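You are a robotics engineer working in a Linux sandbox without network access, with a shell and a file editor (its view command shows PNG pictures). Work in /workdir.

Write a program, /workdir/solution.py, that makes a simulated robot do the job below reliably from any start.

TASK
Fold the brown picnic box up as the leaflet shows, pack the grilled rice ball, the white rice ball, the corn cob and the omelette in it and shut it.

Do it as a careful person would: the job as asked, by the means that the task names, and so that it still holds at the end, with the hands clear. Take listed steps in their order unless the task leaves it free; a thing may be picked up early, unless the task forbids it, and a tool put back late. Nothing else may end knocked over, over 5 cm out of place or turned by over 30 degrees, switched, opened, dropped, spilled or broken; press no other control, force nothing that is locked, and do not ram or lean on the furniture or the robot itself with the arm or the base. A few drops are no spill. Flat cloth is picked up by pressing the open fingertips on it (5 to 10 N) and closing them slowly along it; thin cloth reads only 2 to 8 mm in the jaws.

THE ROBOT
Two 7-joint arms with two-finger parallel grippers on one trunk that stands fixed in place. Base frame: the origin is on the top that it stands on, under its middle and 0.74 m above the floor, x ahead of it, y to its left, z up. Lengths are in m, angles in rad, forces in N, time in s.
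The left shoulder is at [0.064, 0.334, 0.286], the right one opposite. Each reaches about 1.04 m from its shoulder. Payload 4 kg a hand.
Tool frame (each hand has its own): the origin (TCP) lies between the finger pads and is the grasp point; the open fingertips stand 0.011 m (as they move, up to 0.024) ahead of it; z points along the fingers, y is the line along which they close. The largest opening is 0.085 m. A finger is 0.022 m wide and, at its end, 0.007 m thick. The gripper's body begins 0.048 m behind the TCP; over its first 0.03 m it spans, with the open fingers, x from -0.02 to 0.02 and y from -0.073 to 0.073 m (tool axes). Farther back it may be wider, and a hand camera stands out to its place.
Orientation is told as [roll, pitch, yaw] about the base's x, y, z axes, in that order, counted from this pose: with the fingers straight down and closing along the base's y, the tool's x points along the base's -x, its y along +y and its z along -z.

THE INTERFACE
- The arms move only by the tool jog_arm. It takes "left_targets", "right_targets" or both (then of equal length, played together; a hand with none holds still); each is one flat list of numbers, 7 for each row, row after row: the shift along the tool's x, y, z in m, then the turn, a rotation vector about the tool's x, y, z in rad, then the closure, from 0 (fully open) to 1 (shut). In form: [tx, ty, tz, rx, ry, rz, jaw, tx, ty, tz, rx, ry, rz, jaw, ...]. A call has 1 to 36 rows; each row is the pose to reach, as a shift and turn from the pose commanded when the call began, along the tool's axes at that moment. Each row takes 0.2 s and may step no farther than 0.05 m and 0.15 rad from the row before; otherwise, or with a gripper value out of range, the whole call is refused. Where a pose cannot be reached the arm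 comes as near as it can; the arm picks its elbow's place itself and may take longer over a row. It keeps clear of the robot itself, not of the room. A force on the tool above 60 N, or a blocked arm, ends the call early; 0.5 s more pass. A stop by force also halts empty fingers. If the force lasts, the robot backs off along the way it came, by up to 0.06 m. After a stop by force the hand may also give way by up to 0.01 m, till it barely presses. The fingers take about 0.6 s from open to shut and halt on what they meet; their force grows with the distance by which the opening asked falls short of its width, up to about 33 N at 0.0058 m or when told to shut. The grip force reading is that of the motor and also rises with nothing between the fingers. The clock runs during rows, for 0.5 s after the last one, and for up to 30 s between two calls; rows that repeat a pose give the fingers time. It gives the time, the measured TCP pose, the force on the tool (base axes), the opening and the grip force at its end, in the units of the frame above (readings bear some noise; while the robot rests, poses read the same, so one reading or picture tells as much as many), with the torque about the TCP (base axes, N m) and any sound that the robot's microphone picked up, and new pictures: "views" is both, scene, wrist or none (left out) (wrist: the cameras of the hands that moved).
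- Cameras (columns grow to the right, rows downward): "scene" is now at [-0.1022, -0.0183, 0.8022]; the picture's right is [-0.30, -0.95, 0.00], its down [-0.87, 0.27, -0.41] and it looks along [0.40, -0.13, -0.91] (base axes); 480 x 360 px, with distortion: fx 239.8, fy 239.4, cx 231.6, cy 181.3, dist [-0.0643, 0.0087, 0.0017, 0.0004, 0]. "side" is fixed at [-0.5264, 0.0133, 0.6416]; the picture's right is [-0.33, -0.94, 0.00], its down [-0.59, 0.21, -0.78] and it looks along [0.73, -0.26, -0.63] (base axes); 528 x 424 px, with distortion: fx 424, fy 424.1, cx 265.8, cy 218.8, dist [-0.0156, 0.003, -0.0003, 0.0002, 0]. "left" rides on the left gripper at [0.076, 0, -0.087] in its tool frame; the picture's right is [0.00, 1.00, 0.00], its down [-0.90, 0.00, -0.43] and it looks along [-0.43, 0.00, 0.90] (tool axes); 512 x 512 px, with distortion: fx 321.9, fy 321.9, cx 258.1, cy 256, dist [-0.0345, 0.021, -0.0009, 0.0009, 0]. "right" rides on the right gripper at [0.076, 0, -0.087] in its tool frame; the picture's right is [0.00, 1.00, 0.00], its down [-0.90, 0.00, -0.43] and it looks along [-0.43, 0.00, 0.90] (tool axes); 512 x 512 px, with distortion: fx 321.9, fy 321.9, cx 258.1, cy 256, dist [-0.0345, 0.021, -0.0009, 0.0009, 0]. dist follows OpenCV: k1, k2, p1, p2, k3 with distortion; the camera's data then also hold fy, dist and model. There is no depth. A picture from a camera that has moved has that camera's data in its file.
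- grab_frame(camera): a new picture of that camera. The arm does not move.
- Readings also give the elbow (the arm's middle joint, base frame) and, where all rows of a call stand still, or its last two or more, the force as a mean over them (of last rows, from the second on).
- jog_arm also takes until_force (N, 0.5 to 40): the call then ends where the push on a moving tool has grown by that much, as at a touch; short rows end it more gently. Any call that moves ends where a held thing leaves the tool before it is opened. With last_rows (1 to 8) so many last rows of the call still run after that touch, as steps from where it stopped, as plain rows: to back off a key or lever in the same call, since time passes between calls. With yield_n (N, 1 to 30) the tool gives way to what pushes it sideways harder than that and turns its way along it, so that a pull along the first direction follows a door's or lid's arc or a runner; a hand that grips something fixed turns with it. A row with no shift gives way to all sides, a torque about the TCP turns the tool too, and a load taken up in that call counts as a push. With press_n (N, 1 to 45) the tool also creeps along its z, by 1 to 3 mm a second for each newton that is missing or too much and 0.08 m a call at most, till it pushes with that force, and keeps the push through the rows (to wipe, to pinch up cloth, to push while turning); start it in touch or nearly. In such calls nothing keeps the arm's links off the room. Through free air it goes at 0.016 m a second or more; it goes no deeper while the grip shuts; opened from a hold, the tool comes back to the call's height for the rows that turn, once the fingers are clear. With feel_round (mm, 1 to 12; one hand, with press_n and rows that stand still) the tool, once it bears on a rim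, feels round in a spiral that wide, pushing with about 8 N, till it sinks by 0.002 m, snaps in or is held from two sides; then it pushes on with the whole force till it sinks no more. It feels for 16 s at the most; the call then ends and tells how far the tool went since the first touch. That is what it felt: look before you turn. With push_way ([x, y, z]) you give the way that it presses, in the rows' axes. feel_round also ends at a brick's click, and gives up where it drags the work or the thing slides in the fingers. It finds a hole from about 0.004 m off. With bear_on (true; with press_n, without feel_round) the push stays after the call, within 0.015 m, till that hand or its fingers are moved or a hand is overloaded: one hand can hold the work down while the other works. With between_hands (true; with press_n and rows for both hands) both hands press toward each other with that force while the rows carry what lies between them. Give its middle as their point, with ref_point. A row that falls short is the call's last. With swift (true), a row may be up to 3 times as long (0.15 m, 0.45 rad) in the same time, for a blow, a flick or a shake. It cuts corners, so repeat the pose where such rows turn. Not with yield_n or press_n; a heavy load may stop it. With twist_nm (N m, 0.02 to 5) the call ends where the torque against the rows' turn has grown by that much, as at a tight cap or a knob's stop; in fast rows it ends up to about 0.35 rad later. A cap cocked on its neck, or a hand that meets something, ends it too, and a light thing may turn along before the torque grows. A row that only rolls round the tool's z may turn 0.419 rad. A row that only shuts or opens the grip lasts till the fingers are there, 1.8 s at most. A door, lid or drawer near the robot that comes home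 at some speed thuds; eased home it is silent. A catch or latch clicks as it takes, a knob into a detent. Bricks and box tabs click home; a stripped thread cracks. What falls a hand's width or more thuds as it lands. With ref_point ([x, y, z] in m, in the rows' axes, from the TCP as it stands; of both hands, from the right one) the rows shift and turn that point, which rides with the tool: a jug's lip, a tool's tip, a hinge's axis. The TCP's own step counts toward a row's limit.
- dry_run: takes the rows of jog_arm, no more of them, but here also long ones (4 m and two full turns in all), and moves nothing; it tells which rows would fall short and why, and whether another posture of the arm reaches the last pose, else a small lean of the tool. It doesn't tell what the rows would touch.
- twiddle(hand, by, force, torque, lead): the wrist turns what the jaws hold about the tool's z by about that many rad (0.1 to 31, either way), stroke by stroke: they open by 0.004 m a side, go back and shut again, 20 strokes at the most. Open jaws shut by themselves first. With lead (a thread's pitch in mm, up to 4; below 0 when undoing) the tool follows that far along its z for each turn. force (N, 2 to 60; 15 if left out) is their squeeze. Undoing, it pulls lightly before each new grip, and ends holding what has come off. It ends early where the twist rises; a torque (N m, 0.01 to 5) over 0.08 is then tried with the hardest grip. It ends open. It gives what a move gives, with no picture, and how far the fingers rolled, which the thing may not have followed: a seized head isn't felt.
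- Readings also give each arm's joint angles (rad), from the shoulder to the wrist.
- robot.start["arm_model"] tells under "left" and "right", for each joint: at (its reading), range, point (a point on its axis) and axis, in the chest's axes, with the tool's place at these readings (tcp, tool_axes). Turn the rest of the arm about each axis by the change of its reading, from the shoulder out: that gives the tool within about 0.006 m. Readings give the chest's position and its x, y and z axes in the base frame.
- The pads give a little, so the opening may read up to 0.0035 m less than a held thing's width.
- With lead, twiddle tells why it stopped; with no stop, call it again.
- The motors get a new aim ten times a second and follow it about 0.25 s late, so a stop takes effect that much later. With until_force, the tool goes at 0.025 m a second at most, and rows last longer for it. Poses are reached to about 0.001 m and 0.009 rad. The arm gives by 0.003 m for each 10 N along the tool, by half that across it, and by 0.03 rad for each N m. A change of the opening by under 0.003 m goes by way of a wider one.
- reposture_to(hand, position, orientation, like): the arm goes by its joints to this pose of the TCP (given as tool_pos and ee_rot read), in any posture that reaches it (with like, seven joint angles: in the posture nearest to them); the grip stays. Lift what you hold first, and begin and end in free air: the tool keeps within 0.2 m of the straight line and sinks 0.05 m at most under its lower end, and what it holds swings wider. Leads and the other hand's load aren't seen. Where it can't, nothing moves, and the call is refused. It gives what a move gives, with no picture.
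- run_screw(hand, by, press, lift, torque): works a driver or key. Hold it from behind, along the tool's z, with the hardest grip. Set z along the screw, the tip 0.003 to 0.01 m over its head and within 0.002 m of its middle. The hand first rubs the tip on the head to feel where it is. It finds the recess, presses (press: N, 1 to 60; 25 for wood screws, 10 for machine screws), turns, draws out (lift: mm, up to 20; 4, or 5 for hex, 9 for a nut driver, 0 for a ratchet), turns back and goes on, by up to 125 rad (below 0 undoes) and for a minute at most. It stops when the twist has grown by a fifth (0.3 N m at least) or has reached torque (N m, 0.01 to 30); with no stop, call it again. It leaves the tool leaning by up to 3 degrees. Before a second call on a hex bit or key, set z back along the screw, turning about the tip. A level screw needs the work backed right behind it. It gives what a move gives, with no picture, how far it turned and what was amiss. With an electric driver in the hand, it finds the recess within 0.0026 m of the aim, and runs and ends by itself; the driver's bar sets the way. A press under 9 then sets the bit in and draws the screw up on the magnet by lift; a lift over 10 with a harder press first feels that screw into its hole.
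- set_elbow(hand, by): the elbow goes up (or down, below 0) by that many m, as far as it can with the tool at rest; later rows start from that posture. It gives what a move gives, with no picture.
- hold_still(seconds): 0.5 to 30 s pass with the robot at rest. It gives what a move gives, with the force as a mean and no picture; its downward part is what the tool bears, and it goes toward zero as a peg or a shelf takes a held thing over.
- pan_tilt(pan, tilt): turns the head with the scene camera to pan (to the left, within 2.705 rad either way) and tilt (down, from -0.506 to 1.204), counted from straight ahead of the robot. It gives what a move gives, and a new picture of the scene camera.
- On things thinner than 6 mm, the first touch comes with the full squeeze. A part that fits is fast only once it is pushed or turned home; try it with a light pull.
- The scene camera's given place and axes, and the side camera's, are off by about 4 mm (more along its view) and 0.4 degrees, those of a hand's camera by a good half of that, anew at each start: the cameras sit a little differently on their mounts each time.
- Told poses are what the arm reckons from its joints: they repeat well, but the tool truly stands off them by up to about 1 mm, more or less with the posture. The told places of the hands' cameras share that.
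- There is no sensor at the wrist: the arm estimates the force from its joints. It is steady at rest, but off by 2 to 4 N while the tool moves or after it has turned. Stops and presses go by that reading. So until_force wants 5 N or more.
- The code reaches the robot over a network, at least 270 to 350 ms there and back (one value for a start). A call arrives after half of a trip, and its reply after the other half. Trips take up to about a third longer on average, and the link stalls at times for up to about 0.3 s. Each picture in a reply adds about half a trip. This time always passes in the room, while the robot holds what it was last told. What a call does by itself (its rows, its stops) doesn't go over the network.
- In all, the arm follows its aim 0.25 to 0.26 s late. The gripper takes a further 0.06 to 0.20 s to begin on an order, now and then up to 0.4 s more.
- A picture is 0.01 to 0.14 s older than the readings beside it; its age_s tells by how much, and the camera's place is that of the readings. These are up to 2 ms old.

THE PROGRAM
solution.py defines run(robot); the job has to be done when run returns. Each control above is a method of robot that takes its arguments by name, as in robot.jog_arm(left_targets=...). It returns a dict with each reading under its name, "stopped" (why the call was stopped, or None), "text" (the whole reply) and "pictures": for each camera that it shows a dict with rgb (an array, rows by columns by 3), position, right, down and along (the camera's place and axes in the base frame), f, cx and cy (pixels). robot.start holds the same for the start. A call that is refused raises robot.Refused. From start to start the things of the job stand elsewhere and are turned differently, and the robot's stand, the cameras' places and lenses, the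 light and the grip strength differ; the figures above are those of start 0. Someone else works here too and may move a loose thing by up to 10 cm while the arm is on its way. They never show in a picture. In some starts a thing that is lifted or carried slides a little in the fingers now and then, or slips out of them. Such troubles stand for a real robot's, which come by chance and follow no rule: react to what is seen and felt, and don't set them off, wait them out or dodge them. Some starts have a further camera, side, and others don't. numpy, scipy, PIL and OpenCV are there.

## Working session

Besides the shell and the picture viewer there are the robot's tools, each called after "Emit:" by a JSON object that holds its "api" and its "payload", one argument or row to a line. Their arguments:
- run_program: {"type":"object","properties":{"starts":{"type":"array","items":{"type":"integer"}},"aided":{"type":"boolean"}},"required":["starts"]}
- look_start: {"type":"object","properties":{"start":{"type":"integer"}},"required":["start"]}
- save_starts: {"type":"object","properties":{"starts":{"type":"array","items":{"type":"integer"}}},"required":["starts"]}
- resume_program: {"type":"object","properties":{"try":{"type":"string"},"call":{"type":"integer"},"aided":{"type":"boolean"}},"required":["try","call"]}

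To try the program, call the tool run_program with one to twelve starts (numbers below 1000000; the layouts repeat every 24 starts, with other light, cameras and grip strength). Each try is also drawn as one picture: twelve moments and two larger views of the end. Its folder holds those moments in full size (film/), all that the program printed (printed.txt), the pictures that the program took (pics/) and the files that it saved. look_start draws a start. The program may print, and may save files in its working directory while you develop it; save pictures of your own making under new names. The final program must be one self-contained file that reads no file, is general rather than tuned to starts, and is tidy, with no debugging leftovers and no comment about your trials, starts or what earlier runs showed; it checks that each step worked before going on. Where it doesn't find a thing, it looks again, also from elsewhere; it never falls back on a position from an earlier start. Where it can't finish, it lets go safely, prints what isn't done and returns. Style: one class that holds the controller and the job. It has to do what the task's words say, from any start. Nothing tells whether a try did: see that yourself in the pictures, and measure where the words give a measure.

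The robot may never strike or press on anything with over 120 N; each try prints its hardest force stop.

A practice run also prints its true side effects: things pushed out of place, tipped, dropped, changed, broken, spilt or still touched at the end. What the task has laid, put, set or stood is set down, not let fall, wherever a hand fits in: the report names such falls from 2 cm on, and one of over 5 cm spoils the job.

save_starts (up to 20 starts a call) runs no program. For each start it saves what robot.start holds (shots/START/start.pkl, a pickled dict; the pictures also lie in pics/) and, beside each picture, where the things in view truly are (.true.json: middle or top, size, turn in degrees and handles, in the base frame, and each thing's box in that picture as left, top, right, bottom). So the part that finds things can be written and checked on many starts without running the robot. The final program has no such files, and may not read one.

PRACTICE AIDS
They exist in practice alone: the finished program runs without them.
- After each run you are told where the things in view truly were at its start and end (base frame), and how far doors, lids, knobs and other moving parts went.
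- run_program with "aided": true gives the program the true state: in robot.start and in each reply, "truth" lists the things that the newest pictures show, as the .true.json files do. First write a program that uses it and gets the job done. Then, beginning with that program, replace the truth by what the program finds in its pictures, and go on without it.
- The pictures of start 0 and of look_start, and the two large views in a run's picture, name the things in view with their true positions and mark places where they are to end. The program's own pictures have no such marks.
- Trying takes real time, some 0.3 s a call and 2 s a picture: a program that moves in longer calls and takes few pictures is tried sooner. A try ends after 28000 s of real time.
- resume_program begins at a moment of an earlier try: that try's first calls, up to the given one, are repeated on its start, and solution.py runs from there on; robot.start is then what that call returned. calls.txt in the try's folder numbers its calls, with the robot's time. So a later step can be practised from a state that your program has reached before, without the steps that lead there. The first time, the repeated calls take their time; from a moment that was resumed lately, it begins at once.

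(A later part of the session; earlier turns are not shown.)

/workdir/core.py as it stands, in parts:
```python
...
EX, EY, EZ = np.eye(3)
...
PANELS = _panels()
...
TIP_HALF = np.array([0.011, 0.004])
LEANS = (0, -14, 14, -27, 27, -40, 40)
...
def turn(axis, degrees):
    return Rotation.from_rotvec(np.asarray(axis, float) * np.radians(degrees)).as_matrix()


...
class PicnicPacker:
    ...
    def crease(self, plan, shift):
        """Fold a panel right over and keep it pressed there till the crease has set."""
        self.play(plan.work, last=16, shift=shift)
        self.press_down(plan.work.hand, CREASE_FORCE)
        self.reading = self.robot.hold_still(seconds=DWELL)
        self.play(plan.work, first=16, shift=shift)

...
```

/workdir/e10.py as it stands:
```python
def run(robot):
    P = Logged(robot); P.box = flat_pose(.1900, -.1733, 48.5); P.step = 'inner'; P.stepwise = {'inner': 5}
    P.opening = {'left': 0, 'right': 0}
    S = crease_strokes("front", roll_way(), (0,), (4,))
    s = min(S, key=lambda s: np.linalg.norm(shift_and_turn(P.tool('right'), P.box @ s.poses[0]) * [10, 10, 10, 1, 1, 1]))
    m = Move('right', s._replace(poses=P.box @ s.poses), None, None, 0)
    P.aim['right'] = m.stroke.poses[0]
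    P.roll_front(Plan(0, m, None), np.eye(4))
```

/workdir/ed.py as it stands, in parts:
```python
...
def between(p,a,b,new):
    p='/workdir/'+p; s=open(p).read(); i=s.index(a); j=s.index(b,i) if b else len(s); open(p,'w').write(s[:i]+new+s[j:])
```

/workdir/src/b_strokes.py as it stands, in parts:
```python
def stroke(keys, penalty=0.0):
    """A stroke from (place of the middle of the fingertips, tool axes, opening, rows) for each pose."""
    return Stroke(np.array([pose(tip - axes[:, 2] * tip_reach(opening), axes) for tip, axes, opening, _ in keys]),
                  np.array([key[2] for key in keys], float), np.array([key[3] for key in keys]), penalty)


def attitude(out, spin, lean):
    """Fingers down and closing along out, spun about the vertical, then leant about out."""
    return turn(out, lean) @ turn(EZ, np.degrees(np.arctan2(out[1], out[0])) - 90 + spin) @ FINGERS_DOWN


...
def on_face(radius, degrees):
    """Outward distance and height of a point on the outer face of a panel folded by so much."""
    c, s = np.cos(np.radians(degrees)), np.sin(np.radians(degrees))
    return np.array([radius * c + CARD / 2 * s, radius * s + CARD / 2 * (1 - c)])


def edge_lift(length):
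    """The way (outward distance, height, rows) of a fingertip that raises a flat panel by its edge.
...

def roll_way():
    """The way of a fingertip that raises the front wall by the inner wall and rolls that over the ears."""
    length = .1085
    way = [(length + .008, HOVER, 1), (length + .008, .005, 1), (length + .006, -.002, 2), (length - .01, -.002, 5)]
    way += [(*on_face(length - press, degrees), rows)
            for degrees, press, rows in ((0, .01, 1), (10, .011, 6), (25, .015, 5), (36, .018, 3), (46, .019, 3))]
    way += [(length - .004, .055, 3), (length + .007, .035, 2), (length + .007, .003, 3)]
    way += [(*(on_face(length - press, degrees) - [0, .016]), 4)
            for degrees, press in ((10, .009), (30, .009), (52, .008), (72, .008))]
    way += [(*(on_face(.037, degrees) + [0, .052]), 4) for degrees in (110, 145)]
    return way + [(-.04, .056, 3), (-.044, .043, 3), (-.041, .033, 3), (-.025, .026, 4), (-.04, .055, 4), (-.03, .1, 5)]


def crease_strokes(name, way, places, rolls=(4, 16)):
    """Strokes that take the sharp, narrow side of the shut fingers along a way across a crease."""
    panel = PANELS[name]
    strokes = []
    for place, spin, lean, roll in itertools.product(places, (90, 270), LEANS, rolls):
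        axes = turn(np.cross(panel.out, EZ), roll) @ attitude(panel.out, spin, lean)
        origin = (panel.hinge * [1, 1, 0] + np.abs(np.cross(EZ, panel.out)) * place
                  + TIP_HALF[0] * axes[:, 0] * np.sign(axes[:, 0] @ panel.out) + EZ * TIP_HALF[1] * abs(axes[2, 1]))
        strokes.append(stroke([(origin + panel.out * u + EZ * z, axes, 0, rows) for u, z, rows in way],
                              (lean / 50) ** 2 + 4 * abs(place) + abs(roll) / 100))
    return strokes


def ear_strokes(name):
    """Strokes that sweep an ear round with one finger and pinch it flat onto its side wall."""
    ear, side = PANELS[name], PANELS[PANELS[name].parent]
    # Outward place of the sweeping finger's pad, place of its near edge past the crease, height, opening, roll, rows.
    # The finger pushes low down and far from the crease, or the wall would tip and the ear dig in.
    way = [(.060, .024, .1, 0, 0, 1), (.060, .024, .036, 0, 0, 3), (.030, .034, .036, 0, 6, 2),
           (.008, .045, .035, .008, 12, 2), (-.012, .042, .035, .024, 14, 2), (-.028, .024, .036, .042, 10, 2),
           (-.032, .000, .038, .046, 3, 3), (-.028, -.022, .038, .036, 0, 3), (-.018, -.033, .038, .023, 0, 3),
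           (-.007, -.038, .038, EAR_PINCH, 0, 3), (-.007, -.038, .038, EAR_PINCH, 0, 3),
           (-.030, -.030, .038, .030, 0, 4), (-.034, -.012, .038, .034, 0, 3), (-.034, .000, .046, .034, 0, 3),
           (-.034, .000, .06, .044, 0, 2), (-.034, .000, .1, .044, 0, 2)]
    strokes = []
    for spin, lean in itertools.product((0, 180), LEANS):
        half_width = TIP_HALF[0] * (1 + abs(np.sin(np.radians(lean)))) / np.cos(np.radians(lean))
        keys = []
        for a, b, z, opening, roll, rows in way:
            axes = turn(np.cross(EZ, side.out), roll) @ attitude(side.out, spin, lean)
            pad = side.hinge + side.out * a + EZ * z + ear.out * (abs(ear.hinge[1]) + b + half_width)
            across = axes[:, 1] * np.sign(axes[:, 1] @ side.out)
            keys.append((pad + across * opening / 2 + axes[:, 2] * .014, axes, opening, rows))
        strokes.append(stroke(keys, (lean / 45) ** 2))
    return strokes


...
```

Emit:
{"api": "resume_program", "payload": {
  "try": "056_start4",
  "call": 183,
  "aided": true
}}

```text
start 4: the program ran to its end; ended at 512 s after 83 calls; force stops 0; side effects: picnic is still touched; picture: runs/059_start4/film.png
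truly, at the start (base frame, m): brown picnic box middle [0.281, -0.35, 0.002], turned 35.0 degrees; grilled rice ball middle [0.601, -0.513, 0.025], turned 152.0 degrees; brown picnic box inside top [0.28, -0.349, 0.003], turned 35.0 degrees; white rice ball middle [0.462, -0.597, 0.025], turned 114.0 degrees; corn cob middle [0.534, -0.552, 0.026], turned 122.0 degrees; omelette middle [0.397, -0.639, 0.023], turned 128.0 degrees; leaflet middle [0.502, -0.132, 0.133], turned -42.0 degrees; brown picnic box right lid wing middle [0.237, -0.109, 0.002], turned to 0.0 degrees (shut 90.0, open 0.0); brown picnic box right back ear middle [0.309, -0.195, 0.002], turned to 0.0 degrees (shut 90.0, open 0.0); brown picnic box inner wall middle [0.378, -0.489, 0.002], turned to -0.0 degrees (shut 90.0, open 0.0); brown picnic box wall top middle [0.362, -0.466, 0.002], turned to -0.0 degrees (shut 90.0, open 0.0); brown picnic box front wall middle [0.345, -0.442, 0.002], turned to -0.0 degrees (shut 90.0, open 0.0); brown picnic box right front ear middle [0.437, -0.379, 0.002], turned to -0.0 degrees (shut 90.0, open 0.0); pale serving board middle [0.501, -0.573, 0.006], turned 122.0 degrees; brown picnic box right side middle [0.373, -0.286, 0.002], turned to 0.0 degrees (shut 90.0, open 0.0); brown picnic box left front ear middle [0.253, -0.507, 0.002], turned to -0.0 degrees (shut 90.0, open 0.0)
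truly, at the end (base frame, m): brown picnic box middle [0.193, -0.175, 0.001], turned 49.0 degrees; grilled rice ball middle [0.601, -0.513, 0.025], turned 152.0 degrees; brown picnic box inside top [0.191, -0.174, 0.003], turned 49.0 degrees; white rice ball middle [0.462, -0.597, 0.025], turned 114.0 degrees; corn cob middle [0.534, -0.552, 0.026], turned 122.0 degrees; omelette middle [0.397, -0.639, 0.023], turned 128.0 degrees; brown picnic box back wall middle [0.108, -0.102, 0.002], turned to 0.3 degrees (shut 90.0, open 0.0); brown picnic box left back ear middle [0.092, -0.165, 0.027], turned to 90.7 degrees (shut 90.0, open 0.0); brown picnic box right back ear middle [0.167, -0.077, 0.027], turned to 89.3 degrees (shut 90.0, open 0.0); brown picnic box inner wall middle [0.265, -0.238, 0.063], turned to 34.8 degrees (shut 90.0, open 0.0); brown picnic box wall top middle [0.281, -0.252, 0.045], turned to 57.0 degrees (shut 90.0, open 0.0); brown picnic box front wall middle [0.27, -0.243, 0.022], turned to 51.9 degrees (shut 90.0, open 0.0); brown picnic box left side middle [0.136, -0.241, 0.027], turned to 90.1 degrees (shut 90.0, open 0.0); brown picnic box right front ear middle [0.293, -0.187, 0.027], turned to 89.3 degrees (shut 90.0, open 0.0); brown picnic box right side middle [0.249, -0.11, 0.027], turned to 90.6 degrees (shut 90.0, open 0.0); brown picnic box left front ear middle [0.219, -0.274, 0.027], turned to 88.6 degrees (shut 90.0, open 0.0)
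truly, parts that move: brown picnic box right lid wing turns from 90 (shut) to 0 (open) degrees: 0 at the start, 0 to 0 on the way, 0 at the end; brown picnic box right back ear turns from 90 (shut) to 0 (open) degrees: 0 at the start, 0 to 89.4 on the way, 89.3 at the end; brown picnic box inner wall turns from 90 (shut) to 0 (open) degrees: -0 at the start, -0 to 62 on the way, 34.8 at the end; brown picnic box wall top turns from 90 (shut) to 0 (open) degrees: -0 at the start, -0.3 to 98.6 on the way, 57 at the end; brown picnic box front wall turns from 90 (shut) to 0 (open) degrees: -0 at the start, -0.1 to 90.5 on the way, 51.9 at the end; brown picnic box right front ear turns from 90 (shut) to 0 (open) degrees: -0 at the start, -0 to 90.1 on the way, 89.3 at the end; brown picnic box right side turns from 90 (shut) to 0 (open) degrees: 0 at the start, 0 to 90.6 on the way, 90.6 at the end; brown picnic box left front ear turns from 90 (shut) to 0 (open) degrees: -0 at the start, -0 to 90.1 on the way, 88.6 at the end
  5 [  -1. -202.   19.] F [  0. -12.   0.] [-1.  4. 28.] w0.0 g26 (0.4,2.2,0.8) front=2 inner=7 lbe=91 lfe=88 ls=88 ridge=8 rbe=89 rfe=89 rs=91
  6 [  -1. -189.   43.] F [ 1. -6.  2.] [-1.  4. 28.] w0.0 g26 (0.5,2.4,0.8) inner=15 ridge=27
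  7 [  -3. -174.   56.] F [-0.  1. -1.] [-1.  4. 28.] w0.0 g29 (0.4,2.3,0.8) ridge=11
  8 [  -2. -162.   67.] F [-1.  0. -0.] [-0.  4. 27.] w0.0 g30 (0.3,2.3,0.8) 
  9 [  -3. -204.   57.] F [ 0.  0. -0.] [-0.  4. 27.] w0.0 g28 (0.4,2.1,0.8) 
  10 [  -4. -215.   37.] F [ 1.  2. -1.] [-0.  4. 27.] w0.0 g29 (0.3,2.1,0.8) 
  11 [  -4. -215.    4.] F [ 1.  1. -1.] [-0.  3. 27.] w0.0 g29 (0.4,2.1,0.8) 
  12 [  -3. -203.    4.] F [ -2. -10.   2.] [-0.  3. 27.] w0.0 g26 (0.2,2.4,0.9) 
  13 [  -2. -188.   37.] F [-0. -2.  0.] [-0.  4. 27.] w0.0 g26 (0.3,2.4,0.9) front=5 inner=12 ridge=30
  14 [  -2. -163.   66.] F [ 1. -2. -2.] [-0.  4. 27.] w0.0 g26 (0.2,2.4,0.9) front=23 inner=14 ridge=36
  15 [  -3. -133.   83.] F [ 1. -2.  2.] [-1.  4. 27.] w0.0 g27 (0.2,2.4,0.9) front=42 ridge=41
  16 [ -3. -89.  91.] F [-1. -0.  1.] [-1.  3. 27.] w0.0 g29 (0.2,2.3,0.9) front=78 inner=9 ridge=33
  17 [ -2. -71.  78.] F [-0. -2.  1.] [-1.  3. 28.] w0.0 g29 (0.2,2.3,0.9) front=90 ridge=40
  18 [ -2. -60.  59.] F [-2. -1.  2.] [-1.  4. 28.] w0.0 g29 (0.3,2.3,0.9) inner=13 ridge=73
  19 [ -1. -56.  48.] F [-1.  2.  7.] [-1.  3. 28.] w0.0 g29 (0.3,2.2,0.9) ridge=98
  20 [ -1. -57.  38.] F [-0.  5.  8.] [-1.  3. 28.] w0.0 g29 (0.3,2.2,0.9) inner=44
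  21 [ -1. -62.  34.] F [ 2. 22. 20.] [-3. -4. 24.] w0.0 g26 (0.3,-2.8,0.6) front=89 inner=62
  22 [ -1. -54.  57.] F [ 1.  1. -0.] [-3. -5. 24.] w0.0 g29 (0.2,-3.5,0.5) front=66 inner=40 ridge=71
  23 [ -1. -64. 102.] F [ 0.  2. -2.] [-3. -5. 24.] w0.0 g29 (0.1,-3.3,0.6) front=52 inner=35 ridge=57
```

```bash
cd /workdir && python - <<'E'
from ed import *
between('src/b_strokes.py', 'def roll_way():', 'def ear_strokes(name):', '''def roll_way():
    """The way of a fingertip that raises the front wall by the inner wall and rolls that over the ears.

    The ridge is softer than the front crease and gives first. Then the finger tips back, so that it draws upward.
    """
    ridge = .0545
    way = [(ridge + u, z, rows) for u, z, rows in edge_lift(.054)[:3]]
    way += [(*(on_face(.054, degrees) + [ridge - .01, -drop]), rows)
            for degrees, drop, rows in ((0, .002, 5), (0, 0, 1), (20, 0, 6), (42, .002, 5), (55, .003, 3))]
    way += [(.105, .04, 3), (.115, .03, 2), (.115, .003, 3), (.096, .004, 3), (.09, .02, 3, 8), (.078, .039, 4, 16),
            (.06, .059, 4, 16), (.033, .078, 4, 10)]
    way += [(*(on_face(.037, degrees) + [0, .052]), 4) for degrees in (110, 145)]
    return way + [(-.04, .056, 3), (-.044, .043, 3), (-.041, .033, 3), (-.025, .026, 4), (-.04, .055, 4), (-.03, .1, 5)]


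def crease_strokes(name, way, places, rolls=(4, 16)):
    """Strokes that take the sharp, narrow side of the shut fingers along a way across a crease.

    Where a point of the way has a fourth figure, the hand is tipped back by that many degrees.
    """
    panel = PANELS[name]
    strokes = []
    for place, spin, lean, roll in itertools.product(places, (90, 270), LEANS, rolls):
        keys, upright = [], attitude(panel.out, spin, lean)
        for u, z, rows, *back in way:
            axes = turn(np.cross(panel.out, EZ), roll - sum(back)) @ upright
            corner = panel.hinge * [1, 1, 0] + np.abs(np.cross(EZ, panel.out)) * place + panel.out * u + EZ * z
            keys.append((corner + TIP_HALF[0] * axes[:, 0] * np.sign(axes[:, 0] @ panel.out)
                         + EZ * TIP_HALF[1] * abs(axes[2, 1]), axes, 0, rows))
        strokes.append(stroke(keys, (lean / 50) ** 2 + 4 * abs(place) + abs(roll) / 100))
    return strokes


''')
E
cat ed.py; ./mk e10.py; grep -c "def ear_strokes" core.py
```

```text
def edit(p,*pairs):
    p='/workdir/'+p; s=open(p).read()
    for a,b in pairs:
        assert s.count(a)==1,(p,a,s.count(a)); s=s.replace(a,b)
    open(p,'w').write(s)
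def between(p,a,b,new):
    p='/workdir/'+p; s=open(p).read(); i=s.index(a); j=s.index(b,i) if b else len(s); open(p,'w').write(s[:i]+new+s[j:])
1
```

Emit:
{"api": "resume_program", "payload": {
  "try": "056_start4",
  "call": 183,
  "aided": true
}}

```text
start 4: the program ran to its end; ended at 512 s after 83 calls; force stops 0; side effects: picnic is still touched; picture: runs/060_start4/film.png
truly, at the start (base frame, m): brown picnic box middle [0.281, -0.35, 0.002], turned 35.0 degrees; grilled rice ball middle [0.601, -0.513, 0.025], turned 152.0 degrees; brown picnic box inside top [0.28, -0.349, 0.003], turned 35.0 degrees; white rice ball middle [0.462, -0.597, 0.025], turned 114.0 degrees; corn cob middle [0.534, -0.552, 0.026], turned 122.0 degrees; omelette middle [0.397, -0.639, 0.023], turned 128.0 degrees; leaflet middle [0.502, -0.132, 0.133], turned -42.0 degrees; brown picnic box right lid wing middle [0.237, -0.109, 0.002], turned to 0.0 degrees (shut 90.0, open 0.0); brown picnic box right back ear middle [0.309, -0.195, 0.002], turned to 0.0 degrees (shut 90.0, open 0.0); brown picnic box inner wall middle [0.378, -0.489, 0.002], turned to -0.0 degrees (shut 90.0, open 0.0); brown picnic box wall top middle [0.362, -0.466, 0.002], turned to -0.0 degrees (shut 90.0, open 0.0); brown picnic box front wall middle [0.345, -0.442, 0.002], turned to -0.0 degrees (shut 90.0, open 0.0); brown picnic box right front ear middle [0.437, -0.379, 0.002], turned to -0.0 degrees (shut 90.0, open 0.0); pale serving board middle [0.501, -0.573, 0.006], turned 122.0 degrees; brown picnic box right side middle [0.373, -0.286, 0.002], turned to 0.0 degrees (shut 90.0, open 0.0); brown picnic box left front ear middle [0.253, -0.507, 0.002], turned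 to -0.0 degrees (shut 90.0, open 0.0)
truly, at the end (base frame, m): brown picnic box middle [0.193, -0.175, 0.001], turned 49.0 degrees; grilled rice ball middle [0.601, -0.513, 0.025], turned 152.0 degrees; brown picnic box inside top [0.192, -0.174, 0.003], turned 49.0 degrees; white rice ball middle [0.462, -0.597, 0.025], turned 114.0 degrees; corn cob middle [0.534, -0.552, 0.026], turned 122.0 degrees; omelette middle [0.397, -0.639, 0.023], turned 128.0 degrees; brown picnic box back wall middle [0.108, -0.102, 0.002], turned to 0.3 degrees (shut 90.0, open 0.0); brown picnic box left back ear middle [0.092, -0.165, 0.027], turned to 90.8 degrees (shut 90.0, open 0.0); brown picnic box right back ear middle [0.167, -0.077, 0.027], turned to 89.3 degrees (shut 90.0, open 0.0); brown picnic box inner wall middle [0.265, -0.238, 0.063], turned to 35.0 degrees (shut 90.0, open 0.0); brown picnic box wall top middle [0.281, -0.252, 0.045], turned to 56.9 degrees (shut 90.0, open 0.0); brown picnic box front wall middle [0.27, -0.242, 0.022], turned to 51.9 degrees (shut 90.0, open 0.0); brown picnic box left side middle [0.136, -0.241, 0.027], turned to 90.0 degrees (shut 90.0, open 0.0); brown picnic box right front ear middle [0.293, -0.187, 0.027], turned to 89.3 degrees (shut 90.0, open 0.0); brown picnic box right side middle [0.249, -0.11, 0.027], turned to 90.6 degrees (shut 90.0, open 0.0); brown picnic box left front ear middle [0.219, -0.273, 0.027], turned to 88.6 degrees (shut 90.0, open 0.0)
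truly, parts that move: brown picnic box right lid wing turns from 90 (shut) to 0 (open) degrees: 0 at the start, 0 to 0 on the way, 0 at the end; brown picnic box right back ear turns from 90 (shut) to 0 (open) degrees: 0 at the start, 0 to 89.4 on the way, 89.3 at the end; brown picnic box inner wall turns from 90 (shut) to 0 (open) degrees: -0 at the start, -0 to 62.1 on the way, 35 at the end; brown picnic box wall top turns from 90 (shut) to 0 (open) degrees: -0 at the start, -0.3 to 98.3 on the way, 56.9 at the end; brown picnic box front wall turns from 90 (shut) to 0 (open) degrees: -0 at the start, -0.1 to 90.5 on the way, 51.9 at the end; brown picnic box right front ear turns from 90 (shut) to 0 (open) degrees: -0 at the start, -0 to 90.1 on the way, 89.3 at the end; brown picnic box right side turns from 90 (shut) to 0 (open) degrees: 0 at the start, 0 to 90.6 on the way, 90.6 at the end; brown picnic box left front ear turns from 90 (shut) to 0 (open) degrees: -0 at the start, -0 to 90.1 on the way, 88.6 at the end
  5 [  -2. -201.   21.] F [  1. -11.   0.] [-0.  4. 28.] w0.0 g26 (0.6,2.3,0.8) front=2 inner=8 lbe=91 lfe=88 ls=88 ridge=9 rbe=89 rfe=89 rs=91
  6 [  -2. -190.   38.] F [-2. -8.  4.] [-0.  4. 28.] w0.0 g26 (0.5,2.4,0.8) inner=24 ridge=20
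  7 [  -2. -181.   46.] F [-0. -8.  6.] [-0.  4. 28.] w0.0 g26 (0.4,2.5,0.9) inner=37
  8 [  -4. -205.   42.] F [-1.  1. -0.] [-1.  4. 27.] w0.0 g29 (0.3,2.5,0.9) inner=16 ridge=8
  9 [  -4. -215.   31.] F [-1.  1.  1.] [-0.  4. 27.] w0.0 g28 (0.5,2.2,0.9) 
  10 [  -4. -214.    5.] F [ 0.  1. -2.] [-0.  4. 27.] w0.0 g29 (0.4,2.1,0.8) 
  11 [  -3. -200.    8.] F [ -1. -10.   3.] [-0.  4. 27.] w0.0 g26 (0.5,2.2,0.9) inner=19
  12 [  -3. -190.   21.] F [-0. -0.  0.] [-0.  4. 27.] w0.0 g26 (0.4,2.2,0.9) front=2 inner=25 ridge=14
  13 [  -3. -177.   38.] F [-1. -1. -2.] [-1.  4. 27.] w0.0 g26 (0.5,2.2,0.9) front=12 inner=28 ridge=17
  14 [  -3. -160.   57.] F [ 0. -2. -2.] [-1.  4. 27.] w0.0 g26 (0.5,2.1,0.9) front=25 inner=30 ridge=19
  15 [  -2. -132.   78.] F [ 1. -2.  1.] [-0.  3. 27.] w0.0 g26 (0.4,2.2,0.8) front=48
  16 [ -2. -88.  91.] F [-1.  1.  1.] [-0.  3. 28.] w0.0 g29 (0.5,2.1,0.9) front=81 inner=24 ridge=15
  17 [ -2. -71.  79.] F [ 1. -2.  2.] [-1.  3. 28.] w0.0 g29 (0.4,2.1,0.8) front=90 inner=32 ridge=21
  18 [ -1. -59.  59.] F [-1.  0.  2.] [-1.  3. 28.] w0.0 g29 (0.4,2.1,0.9) inner=37 ridge=53
  19 [ -2. -55.  47.] F [1. 3. 3.] [-0.  3. 28.] w0.0 g28 (0.4,2.1,0.9) inner=32 ridge=85
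  20 [ -1. -57.  38.] F [0. 5. 7.] [-1.  3. 28.] w0.0 g29 (0.2,2.1,0.8) inner=44 ridge=98
  21 [ -1. -62.  34.] F [ 1. 22. 17.] [-2. -4. 25.] w0.0 g26 (0.6,-2.8,0.7) front=89 inner=62
  22 [ -0. -54.  57.] F [0. 1. 1.] [-2. -5. 24.] w0.0 g29 (0.3,-3.3,0.7) front=65 inner=41 ridge=71
  23 [ -1. -64. 102.] F [-1.  1. -2.] [-2. -5. 24.] w0.0 g29 (0.2,-3.2,0.7) front=52 inner=35 ridge=57
```

Emit:
{"api": "run_program", "payload": {
  "starts": [0,3,6,7,11,22],
  "aided": true
}}

```text
start 0: the program ran to its end; ended at 1595 s after 616 calls; force stops 0; side effects: none; picture: runs/061_start0/film.png
truly, at the start (base frame, m): brown picnic box middle [0.175, -0.199, 0.002], turned 53.0 degrees; grilled rice ball middle [0.486, -0.29, 0.025], turned 160.0 degrees; brown picnic box inside top [0.174, -0.198, 0.003], turned 53.0 degrees; white rice ball middle [0.359, -0.392, 0.025], turned 122.0 degrees; corn cob middle [0.425, -0.338, 0.026], turned 130.0 degrees; omelette middle [0.3, -0.441, 0.023], turned 136.0 degrees; leaflet middle [0.3, 0.065, 0.133], turned -48.0 degrees; lid middle [0.778, -0.509, 0.341], turned -155.0 degrees; purple wipes tub middle [0.778, -0.509, 0.286], turned -155.0 degrees; pale serving board middle [0.395, -0.363, 0.006], turned 130.0 degrees; brown picnic box right side middle [0.243, -0.109, 0.002], turned to 0.0 degrees (shut 90.0, open 0.0); brown picnic box right front ear middle [0.333, -0.177, 0.002], turned to -0.0 degrees (shut 90.0, open 0.0); brown picnic box right back ear middle [0.153, -0.043, 0.002], turned to 0.0 degrees (shut 90.0, open 0.0); brown picnic box inner wall middle [0.311, -0.301, 0.002], turned to -0.0 degrees (shut 90.0, open 0.0); brown picnic box front wall middle [0.266, -0.266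, 0.002], turned to -0.0 degrees (shut 90.0, open 0.0); brown picnic box left front ear middle [0.199, -0.356, 0.002], turned to -0.0 degrees (shut 90.0, open 0.0)
truly, at the end (base frame, m): brown picnic box middle [-0.179, 0.119, 0.002], turned 123.0 degrees; grilled rice ball middle [-0.173, 0.168, 0.016], turned -121.0 degrees; brown picnic box inside top [-0.181, 0.118, 0.003], turned 123.0 degrees; white rice ball middle [-0.232, 0.126, 0.016], turned -179.0 degrees; corn cob middle [-0.132, 0.103, 0.017], turned 124.0 degrees; wooden tissue box middle [0.066, 0.789, 0.409], turned 140.0 degrees
truly, parts that move: brown picnic box right side turns from 90 (shut) to 0 (open) degrees: 0 at the start, 0 to 160.6 on the way, 89.9 at the end; brown picnic box right front ear turns from 90 (shut) to 0 (open) degrees: -0 at the start, -77.6 to 91.7 on the way, 89.6 at the end; brown picnic box right back ear turns from 90 (shut) to 0 (open) degrees: 0 at the start, -77.6 to 97.4 on the way, 89.5 at the end; brown picnic box inner wall turns from 90 (shut) to 0 (open) degrees: -0 at the start, -0 to 109 on the way, 91.1 at the end; brown picnic box front wall turns from 90 (shut) to 0 (open) degrees: -0 at the start, -0.2 to 90.5 on the way, 89.4 at the end; brown picnic box left front ear turns from 90 (shut) to 0 (open) degrees: -0 at the start, -65.4 to 90.3 on the way, 89.6 at the end; brown picnic box wall top turns from 90 (shut) to 0 (open) degrees: -0 at the start, -0.6 to 97.8 on the way, 88 at the end; brown picnic box back wall turns from 90 (shut) to 0 (open) degrees: -0 at the start, -1 to 90.5 on the way, 87.5 at the end
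Trying again: the corn cob is not to be seen where it was.
#616 END real 2232

start 3: the program ran to its end; ended at 1998 s after 807 calls; force stops 1, the hardest at 62 N; side effects: none; picture: runs/061_start3/film.png
truly, at the start (base frame, m): brown picnic box middle [0.035, 0.18, 0.002], turned 0.0 degrees; grilled rice ball middle [0.115, -0.154, 0.025], turned -41.0 degrees; brown picnic box inside top [0.035, 0.181, 0.003], turned 0.0 degrees; white rice ball middle [0.27, -0.104, 0.025], turned -79.0 degrees; corn cob middle [0.189, -0.131, 0.026], turned -71.0 degrees; omelette middle [0.342, -0.079, 0.023], turned -65.0 degrees; leaflet middle [0.419, 0.227, 0.133], turned -99.0 degrees; purple wipes tub middle [0.34, -0.56, 0.286], turned 160.0 degrees; pale serving board middle [0.226, -0.119, 0.006], turned -71.0 degrees
truly, at the end (base frame, m): brown picnic box middle [0.262, 0.498, 0.002], turned 83.0 degrees; grilled rice ball middle [0.305, 0.531, 0.016], turned -98.0 degrees; white rice ball middle [0.235, 0.535, 0.016], turned -126.0 degrees; corn cob middle [0.29, 0.455, 0.017], turned -67.0 degrees; omelette middle [0.222, 0.463, 0.014], turned -67.0 degrees; lid middle [0.34, -0.56, 0.341], turned 160.0 degrees; purple wipes tub middle [0.34, -0.56, 0.286], turned 160.0 degrees
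truly, parts that move: brown picnic box right front ear turns from 90 (shut) to 0 (open) degrees: -0 at the start, -78.9 to 92.7 on the way, 89.6 at the end; brown picnic box right side turns from 90 (shut) to 0 (open) degrees: 0 at the start, 0 to 161.4 on the way, 89.8 at the end; brown picnic box front wall turns from 90 (shut) to 0 (open) degrees: -0 at the start, -0 to 90.5 on the way, 89.4 at the end; brown picnic box right back ear turns from 90 (shut) to 0 (open) degrees: 0 at the start, -78.9 to 96.9 on the way, 89.5 at the end; brown picnic box wall top turns from 90 (shut) to 0 (open) degrees: -0 at the start, -0.4 to 98.3 on the way, 91 at the end; brown picnic box inner wall turns from 90 (shut) to 0 (open) degrees: -0 at the start, -0 to 108.7 on the way, 88.2 at the end; brown picnic box back wall turns from 90 (shut) to 0 (open) degrees: -0 at the start, -2.3 to 90.5 on the way, 87.5 at the end; brown picnic box left side turns from 90 (shut) to 0 (open) degrees: -0 at the start, -0 to 161 on the way, 90 at the end
Trying again: the inner wall is caught across the fingers.
Trying again: the right wing has not stayed folded.
Trying again: the right wing has not stayed folded.
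#807 END real 2751

start 6: the program ran to its end; ended at 1367 s after 531 calls; force stops 0; side effects: none; picture: runs/061_start6/film.png
truly, at the start (base frame, m): brown picnic box middle [0.162, 0.138, 0.002], turned -177.0 degrees; grilled rice ball middle [-0.004, 0.585, 0.025], turned -81.0 degrees; brown picnic box inside top [0.162, 0.136, 0.003], turned -177.0 degrees; white rice ball middle [0.146, 0.525, 0.025], turned -119.0 degrees; corn cob middle [0.067, 0.556, 0.026], turned -111.0 degrees; omelette middle [0.218, 0.498, 0.023], turned -105.0 degrees; brown picnic box left back ear middle [0.279, 0.032, 0.002], turned to 0.0 degrees (shut 90.0, open 0.0); brown picnic box left side middle [0.274, 0.143, 0.002], turned to 0.0 degrees (shut 90.0, open 0.0); brown picnic box left lid wing middle [0.275, -0.079, 0.002], turned to 0.0 degrees (shut 90.0, open 0.0); brown picnic box left front ear middle [0.269, 0.256, 0.002], turned to -0.0 degrees (shut 90.0, open 0.0); brown picnic box back wall middle [0.168, 0.026, 0.002], turned to -0.0 degrees (shut 90.0, open 0.0); brown picnic box lid middle [0.173, -0.081, 0.002], turned to 0.0 degrees (shut 90.0, open 0.0); brown picnic box front wall middle [0.157, 0.25, 0.002], turned to -0.0 degrees (shut 90.0, open 0.0); brown picnic box wall top middle [0.155, 0.279, 0.002], turned to -0.0 degrees (shut 90.0, open 0.0); brown picnic box inner wall middle [0.154, 0.307, 0.002], turned to -0.0 degrees (shut 90.0, open 0.0)
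truly, at the end (base frame, m): brown picnic box middle [0.23, 0.019, 0.002], turned -177.0 degrees; grilled rice ball middle [0.276, -0.016, 0.016], turned -87.0 degrees; brown picnic box inside top [0.23, 0.017, 0.003], turned -177.0 degrees; white rice ball middle [0.192, 0.043, 0.016], turned -177.0 degrees; corn cob middle [0.266, 0.052, 0.017], turned 93.0 degrees; omelette middle [0.195, -0.022, 0.014], turned -117.0 degrees
truly, parts that move: brown picnic box left back ear turns from 90 (shut) to 0 (open) degrees: 0 at the start, -76 to 97.4 on the way, 89.5 at the end; brown picnic box left side turns from 90 (shut) to 0 (open) degrees: 0 at the start, 0 to 160.1 on the way, 89.9 at the end; brown picnic box left lid wing turns from 90 (shut) to 0 (open) degrees: 0 at the start, 0 to 172 on the way, 102.6 at the end; brown picnic box left front ear turns from 90 (shut) to 0 (open) degrees: -0 at the start, -76.1 to 96.6 on the way, 89.6 at the end; brown picnic box back wall turns from 90 (shut) to 0 (open) degrees: -0 at the start, -0.8 to 90.5 on the way, 87.5 at the end; brown picnic box lid turns from 90 (shut) to 0 (open) degrees: 0 at the start, -0.5 to 91.9 on the way, 91.9 at the end; brown picnic box front wall turns from 90 (shut) to 0 (open) degrees: -0 at the start, -0.1 to 90.7 on the way, 89.5 at the end; brown picnic box wall top turns from 90 (shut) to 0 (open) degrees: -0 at the start, -0 to 98 on the way, 81.4 at the end
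Trying again: the right hand was stopped (out of reach).
#531 END real 1800

start 7: the program ran to its end; ended at 132 s after 43 calls; force stops 9, the hardest at 72 N; side effects: none; picture: runs/061_start7/film.png
truly, at the start (base frame, m): brown picnic box middle [0.021, 0.165, 0.002], turned -2.0 degrees; grilled rice ball middle [0.301, -0.321, 0.025], turned 39.0 degrees; brown picnic box inside top [0.021, 0.166, 0.003], turned -2.0 degrees; white rice ball middle [0.277, -0.16, 0.025], turned 1.0 degrees; corn cob middle [0.29, -0.244, 0.026], turned 9.0 degrees; omelette middle [0.264, -0.085, 0.023], turned 15.0 degrees; purple wipes tub middle [0.34, -0.56, 0.286], turned 160.0 degrees; lid middle [0.34, -0.56, 0.341], turned 160.0 degrees; leaflet middle [0.392, 0.284, 0.133], turned -85.0 degrees; pale serving board middle [0.284, -0.206, 0.006], turned 9.0 degrees; brown picnic box right front ear middle [0.13, 0.049, 0.002], turned to -0.0 degrees (shut 90.0, open 0.0); brown picnic box right side middle [0.133, 0.162, 0.002], turned to 0.0 degrees (shut 90.0, open 0.0); brown picnic box right back ear middle [0.136, 0.273, 0.002], turned to 0.0 degrees (shut 90.0, open 0.0); brown picnic box wall top middle [0.017, 0.024, 0.002], turned to -0.0 degrees (shut 90.0, open 0.0); brown picnic box front wall middle [0.018, 0.052, 0.002], turned to -0.0 degrees (shut 90.0, open 0.0); brown picnic box inner wall middle [0.016, -0.005, 0.002], turned to -0.0 degrees (shut 90.0, open 0.0)
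truly, at the end (base frame, m): brown picnic box middle [0.021, 0.165, 0.002], turned -2.0 degrees; grilled rice ball middle [0.301, -0.321, 0.025], turned 39.0 degrees; brown picnic box inside top [0.021, 0.166, 0.003], turned -2.0 degrees; white rice ball middle [0.277, -0.16, 0.025], turned 1.0 degrees; corn cob middle [0.29, -0.244, 0.026], turned 9.0 degrees; omelette middle [0.264, -0.085, 0.023], turned 15.0 degrees; purple wipes tub middle [0.34, -0.56, 0.286], turned 160.0 degrees; lid middle [0.34, -0.56, 0.341], turned 160.0 degrees; pale serving board middle [0.284, -0.206, 0.006], turned 9.0 degrees
truly, parts that move: brown picnic box right front ear turns from 90 (shut) to 0 (open) degrees: -0 at the start, -0 to -0 on the way, -0 at the end; brown picnic box right side turns from 90 (shut) to 0 (open) degrees: 0 at the start, 0 to 0 on the way, 0 at the end; brown picnic box right back ear turns from 90 (shut) to 0 (open) degrees: 0 at the start, 0 to 0 on the way, 0 at the end; brown picnic box wall top turns from 90 (shut) to 0 (open) degrees: -0 at the start, -0 to -0 on the way, -0 at the end; brown picnic box front wall turns from 90 (shut) to 0 (open) degrees: -0 at the start, -0 to -0 on the way, -0 at the end; brown picnic box inner wall turns from 90 (shut) to 0 (open) degrees: -0 at the start, -0 to -0 on the way, -0 at the end
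Trying again: the right arm did not arrive (stopped (right hand): the force on the tool passed its limit at 65 N (the readings are from after the stop); the commanded pose is now the measured one).
Trying again: the right arm did not arrive (stopped (right hand): the force on the tool passed its limit at 70 N (the readings are from after the stop); the commanded pose is now the measured one).
Trying again: the right arm did not arrive (stopped (right hand): the force on the tool passed its limit at 60 N (the readings are from after the stop); the commanded pose is now the measured one).
Stopped: the right arm did not arrive (stopped (right hand): the force on the tool passed its limit at 72 N (the readings are from after the stop); the commanded pose is now the measured one). Not done: right side, left side, right front ear, left front ear, right back ear, left back ear, inner, front, right wing, left wing, flap, back, grilled rice ball, white rice ball, corn cob, omelette, lid.
#43 END real 167 43:STOP  the force on the tool passed its limit

start 11: the program ran to its end; ended at 1087 s after 423 calls; force stops 0; side effects: none; picture: runs/061_start11/film.png
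truly, at the start (base frame, m): brown picnic box middle [0.149, 0.112, 0.002], turned 1.0 degrees; grilled rice ball middle [0.156, -0.191, 0.025], turned -44.0 degrees; brown picnic box inside top [0.149, 0.114, 0.003], turned 1.0 degrees; white rice ball middle [0.313, -0.15, 0.025], turned -82.0 degrees; corn cob middle [0.231, -0.173, 0.026], turned -74.0 degrees; omelette middle [0.387, -0.129, 0.023], turned -68.0 degrees; leaflet middle [0.411, 0.271, 0.133], turned -81.0 degrees; purple wipes tub middle [0.34, -0.56, 0.286], turned 160.0 degrees; brown picnic box right side middle [0.262, 0.114, 0.002], turned to 0.0 degrees (shut 90.0, open 0.0); brown picnic box right back ear middle [0.26, 0.226, 0.002], turned to 0.0 degrees (shut 90.0, open 0.0); brown picnic box right front ear middle [0.263, 0.002, 0.002], turned to -0.0 degrees (shut 90.0, open 0.0); brown picnic box right lid wing middle [0.247, 0.336, 0.002], turned to 0.0 degrees (shut 90.0, open 0.0); pale serving board middle [0.269, -0.162, 0.006], turned -74.0 degrees; brown picnic box back wall middle [0.148, 0.224, 0.002], turned to -0.0 degrees (shut 90.0, open 0.0)
truly, at the end (base frame, m): brown picnic box middle [0.034, 0.173, 0.002], turned -21.0 degrees; grilled rice ball middle [0.156, -0.191, 0.025], turned -44.0 degrees; brown picnic box inside top [0.034, 0.174, 0.003], turned -21.0 degrees; white rice ball middle [0.313, -0.15, 0.025], turned -82.0 degrees; corn cob middle [0.231, -0.173, 0.026], turned -74.0 degrees; omelette middle [0.387, -0.129, 0.023], turned -68.0 degrees; lid middle [0.34, -0.56, 0.341], turned 160.0 degrees; purple wipes tub middle [0.34, -0.56, 0.286], turned 160.0 degrees
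truly, parts that move: brown picnic box right side turns from 90 (shut) to 0 (open) degrees: 0 at the start, 0 to 159.4 on the way, 89.5 at the end; brown picnic box right back ear turns from 90 (shut) to 0 (open) degrees: 0 at the start, -73.7 to 90.8 on the way, 89.8 at the end; brown picnic box right front ear turns from 90 (shut) to 0 (open) degrees: -0 at the start, -73.7 to 92.9 on the way, 89.3 at the end; brown picnic box right lid wing turns from 90 (shut) to 0 (open) degrees: 0 at the start, 0 to 0.4 on the way, 0.4 at the end; brown picnic box back wall turns from 90 (shut) to 0 (open) degrees: -0 at the start, -0.1 to 0.3 on the way, -0 at the end; brown picnic box front wall turns from 90 (shut) to 0 (open) degrees: -0 at the start, -0 to 0.2 on the way, 0 at the end; brown picnic box lid turns from 90 (shut) to 0 (open) degrees: 0 at the start, -0.2 to 0.1 on the way, 0 at the end; brown picnic box wall top turns from 90 (shut) to 0 (open) degrees: 0 at the start, 0 to 0 on the way, 0 at the end
Trying again: the box cannot be made out.
Trying again: the left arm would not move (it found no way there; nothing moved).
Trying again: the hands cannot get at the inner.
Trying again: the hands cannot get at the inner.
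Stopped: the hands cannot get at the inner. Not done: inner, front, right wing, left wing, flap, back, grilled rice ball, white rice ball, corn cob, omelette, lid.
#423 END real 1284

start 22: the program ran to its end; ended at 1722 s after 643 calls; force stops 1, the hardest at 60 N; side effects: none; picture: runs/061_start22/film.png
truly, at the start (base frame, m): brown picnic box middle [0.191, -0.254, 0.002], turned 46.0 degrees; grilled rice ball middle [0.297, -0.505, 0.025], turned -17.0 degrees; brown picnic box inside top [0.19, -0.253, 0.003], turned 46.0 degrees; white rice ball middle [0.417, -0.395, 0.025], turned -55.0 degrees; corn cob middle [0.355, -0.453, 0.026], turned -47.0 degrees; omelette middle [0.472, -0.342, 0.023], turned -41.0 degrees; leaflet middle [0.284, 0.047, 0.133], turned -47.0 degrees; pale serving board middle [0.383, -0.427, 0.006], turned -47.0 degrees; brown picnic box right side middle [0.269, -0.174, 0.002], turned to 0.0 degrees (shut 90.0, open 0.0); lid middle [0.849, -0.58, 0.341], turned -155.0 degrees; purple wipes tub middle [0.849, -0.58, 0.286], turned -155.0 degrees; brown picnic box inner wall middle [0.313, -0.372, 0.002], turned to -0.0 degrees (shut 90.0, open 0.0); brown picnic box right front ear middle [0.35, -0.252, 0.002], turned to -0.0 degrees (shut 90.0, open 0.0); brown picnic box right back ear middle [0.189, -0.096, 0.002], turned to 0.0 degrees (shut 90.0, open 0.0); brown picnic box wall top middle [0.292, -0.353, 0.002], turned to -0.0 degrees (shut 90.0, open 0.0); brown picnic box front wall middle [0.272, -0.332, 0.002], turned to -0.0 degrees (shut 90.0, open 0.0)
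truly, at the end (base frame, m): brown picnic box middle [0.276, -0.265, 0.002], turned 60.0 degrees; grilled rice ball middle [0.228, -0.274, 0.016], turned -30.0 degrees; brown picnic box inside top [0.275, -0.264, 0.003], turned 60.0 degrees; white rice ball middle [0.265, -0.21, 0.016], turned -30.0 degrees; corn cob middle [0.355, -0.453, 0.026], turned -47.0 degrees; omelette middle [0.323, -0.247, 0.014], turned -90.0 degrees
truly, parts that move: brown picnic box right side turns from 90 (shut) to 0 (open) degrees: 0 at the start, 0 to 161.4 on the way, 90.1 at the end; brown picnic box inner wall turns from 90 (shut) to 0 (open) degrees: -0 at the start, -0 to 108.4 on the way, 95.4 at the end; brown picnic box right front ear turns from 90 (shut) to 0 (open) degrees: -0 at the start, -78.9 to 95.5 on the way, 89.6 at the end; brown picnic box right back ear turns from 90 (shut) to 0 (open) degrees: 0 at the start, -78.9 to 94.6 on the way, 89.3 at the end; brown picnic box wall top turns from 90 (shut) to 0 (open) degrees: -0 at the start, -0.4 to 97.4 on the way, 83.8 at the end; brown picnic box front wall turns from 90 (shut) to 0 (open) degrees: -0 at the start, -0.2 to 90.5 on the way, 89.5 at the end; brown picnic box left front ear turns from 90 (shut) to 0 (open) degrees: -0 at the start, -17.5 to 94.5 on the way, 89.6 at the end; brown picnic box right lid wing turns from 90 (shut) to 0 (open) degrees: 0 at the start, 0 to 172 on the way, 102.8 at the end
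Trying again: the right hand was stopped (stopped in row 1 (right hand): the force on the tool passed its limit at 60 N (the readings are from after the stop); the commanded pose is now the measured one).
Trying again: the corn cob is not to be seen where it was.
Trying again: the corn cob is not to be seen where it was.
Trying again: the corn cob is not to be seen where it was.
Trying again: the corn cob is not to be seen where it was.
Trying again: the corn cob is not to be seen where it was.
Stopped: the corn cob is not to be seen where it was. Not done: corn cob, lid.
#643 END real 2315
```

```bash
cd /workdir; awk 'NR%5==0' /tmp/load.txt; cut -c1-260 runs/061_start7/log.txt; sed -n 1,24p runs/061_start7/calls.txt | cut -c1-150
```

```text
05:56:31 958 3.03 2.08 0.96 3/152 7649
06:01:31 1017 1.22 1.31 0.93 8/151 7679
06:06:31 1011 0.75 0.92 0.87 3/152 7711
06:11:31 1016 0.44 0.80 0.84 2/153 7742
06:16:31 901 0.57 0.77 0.82 7/149 7785
06:21:31 1004 1.00 0.73 0.77 2/147 7815
06:26:32 837 0.44 0.58 0.69 2/144 7856
06:31:32 545 0.27 0.45 0.61 2/135 7897
06:36:32 486 0.05 0.23 0.47 2/131 7937
#0 SURVEY
#5 TROUBLE the right arm did not arrive (stopped (right hand): the force on the tool passed its limit at 65 N (the readings are from after the stop); the commanded pose is now the measured one) 5:STOP  the force on the tool passed its limit 
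#9 SURVEY 9:STOP  the force on the tool passed its limit 
#18 TROUBLE the right arm did not arrive (stopped (right hand): the force on the tool passed its limit at 70 N (the readings are from after the stop); the commanded pose is now the measured one) 13:STOP  the force on the tool passed its limit  18:STOP  the for
#21 SURVEY 21:STOP  the arm was blocked (hand on something 
#28 TROUBLE the right arm did not arrive (stopped (right hand): the force on the tool passed its limit at 60 N (the readings are from after the stop); the commanded pose is now the measured one) 23:STOP  the force on the tool passed its limit  28:STOP  the for
#31 SURVEY
#38 TROUBLE the right arm did not arrive (stopped (right hand): the force on the tool passed its limit at 72 N (the readings are from after the stop); the commanded pose is now the measured one) 33:STOP  the force on the tool passed its limit  38:STOP  the for
#43 END real 167 43:STOP  the force on the tool passed its limit 
1 2.5 s pan_tilt
2 5.0 s pan_tilt
3 7.5 s pan_tilt
4 10.0 s pan_tilt
5 22.8 s reposture_to
6 24.2 s jog_arm
7 26.2 s jog_arm
8 27.6 s jog_arm
9 29.5 s jog_arm
10 31.6 s reposture_to
11 33.8 s reposture_to
12 35.8 s reposture_to
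13 37.2 s reposture_to
14 41.4 s pan_tilt
15 43.9 s pan_tilt
16 46.4 s pan_tilt
17 48.9 s pan_tilt
18 61.9 s reposture_to
19 63.3 s jog_arm
20 64.7 s jog_arm
21 67.2 s jog_arm
22 68.3 s reposture_to
23 69.8 s reposture_to
24 74.2 s pan_tilt
```

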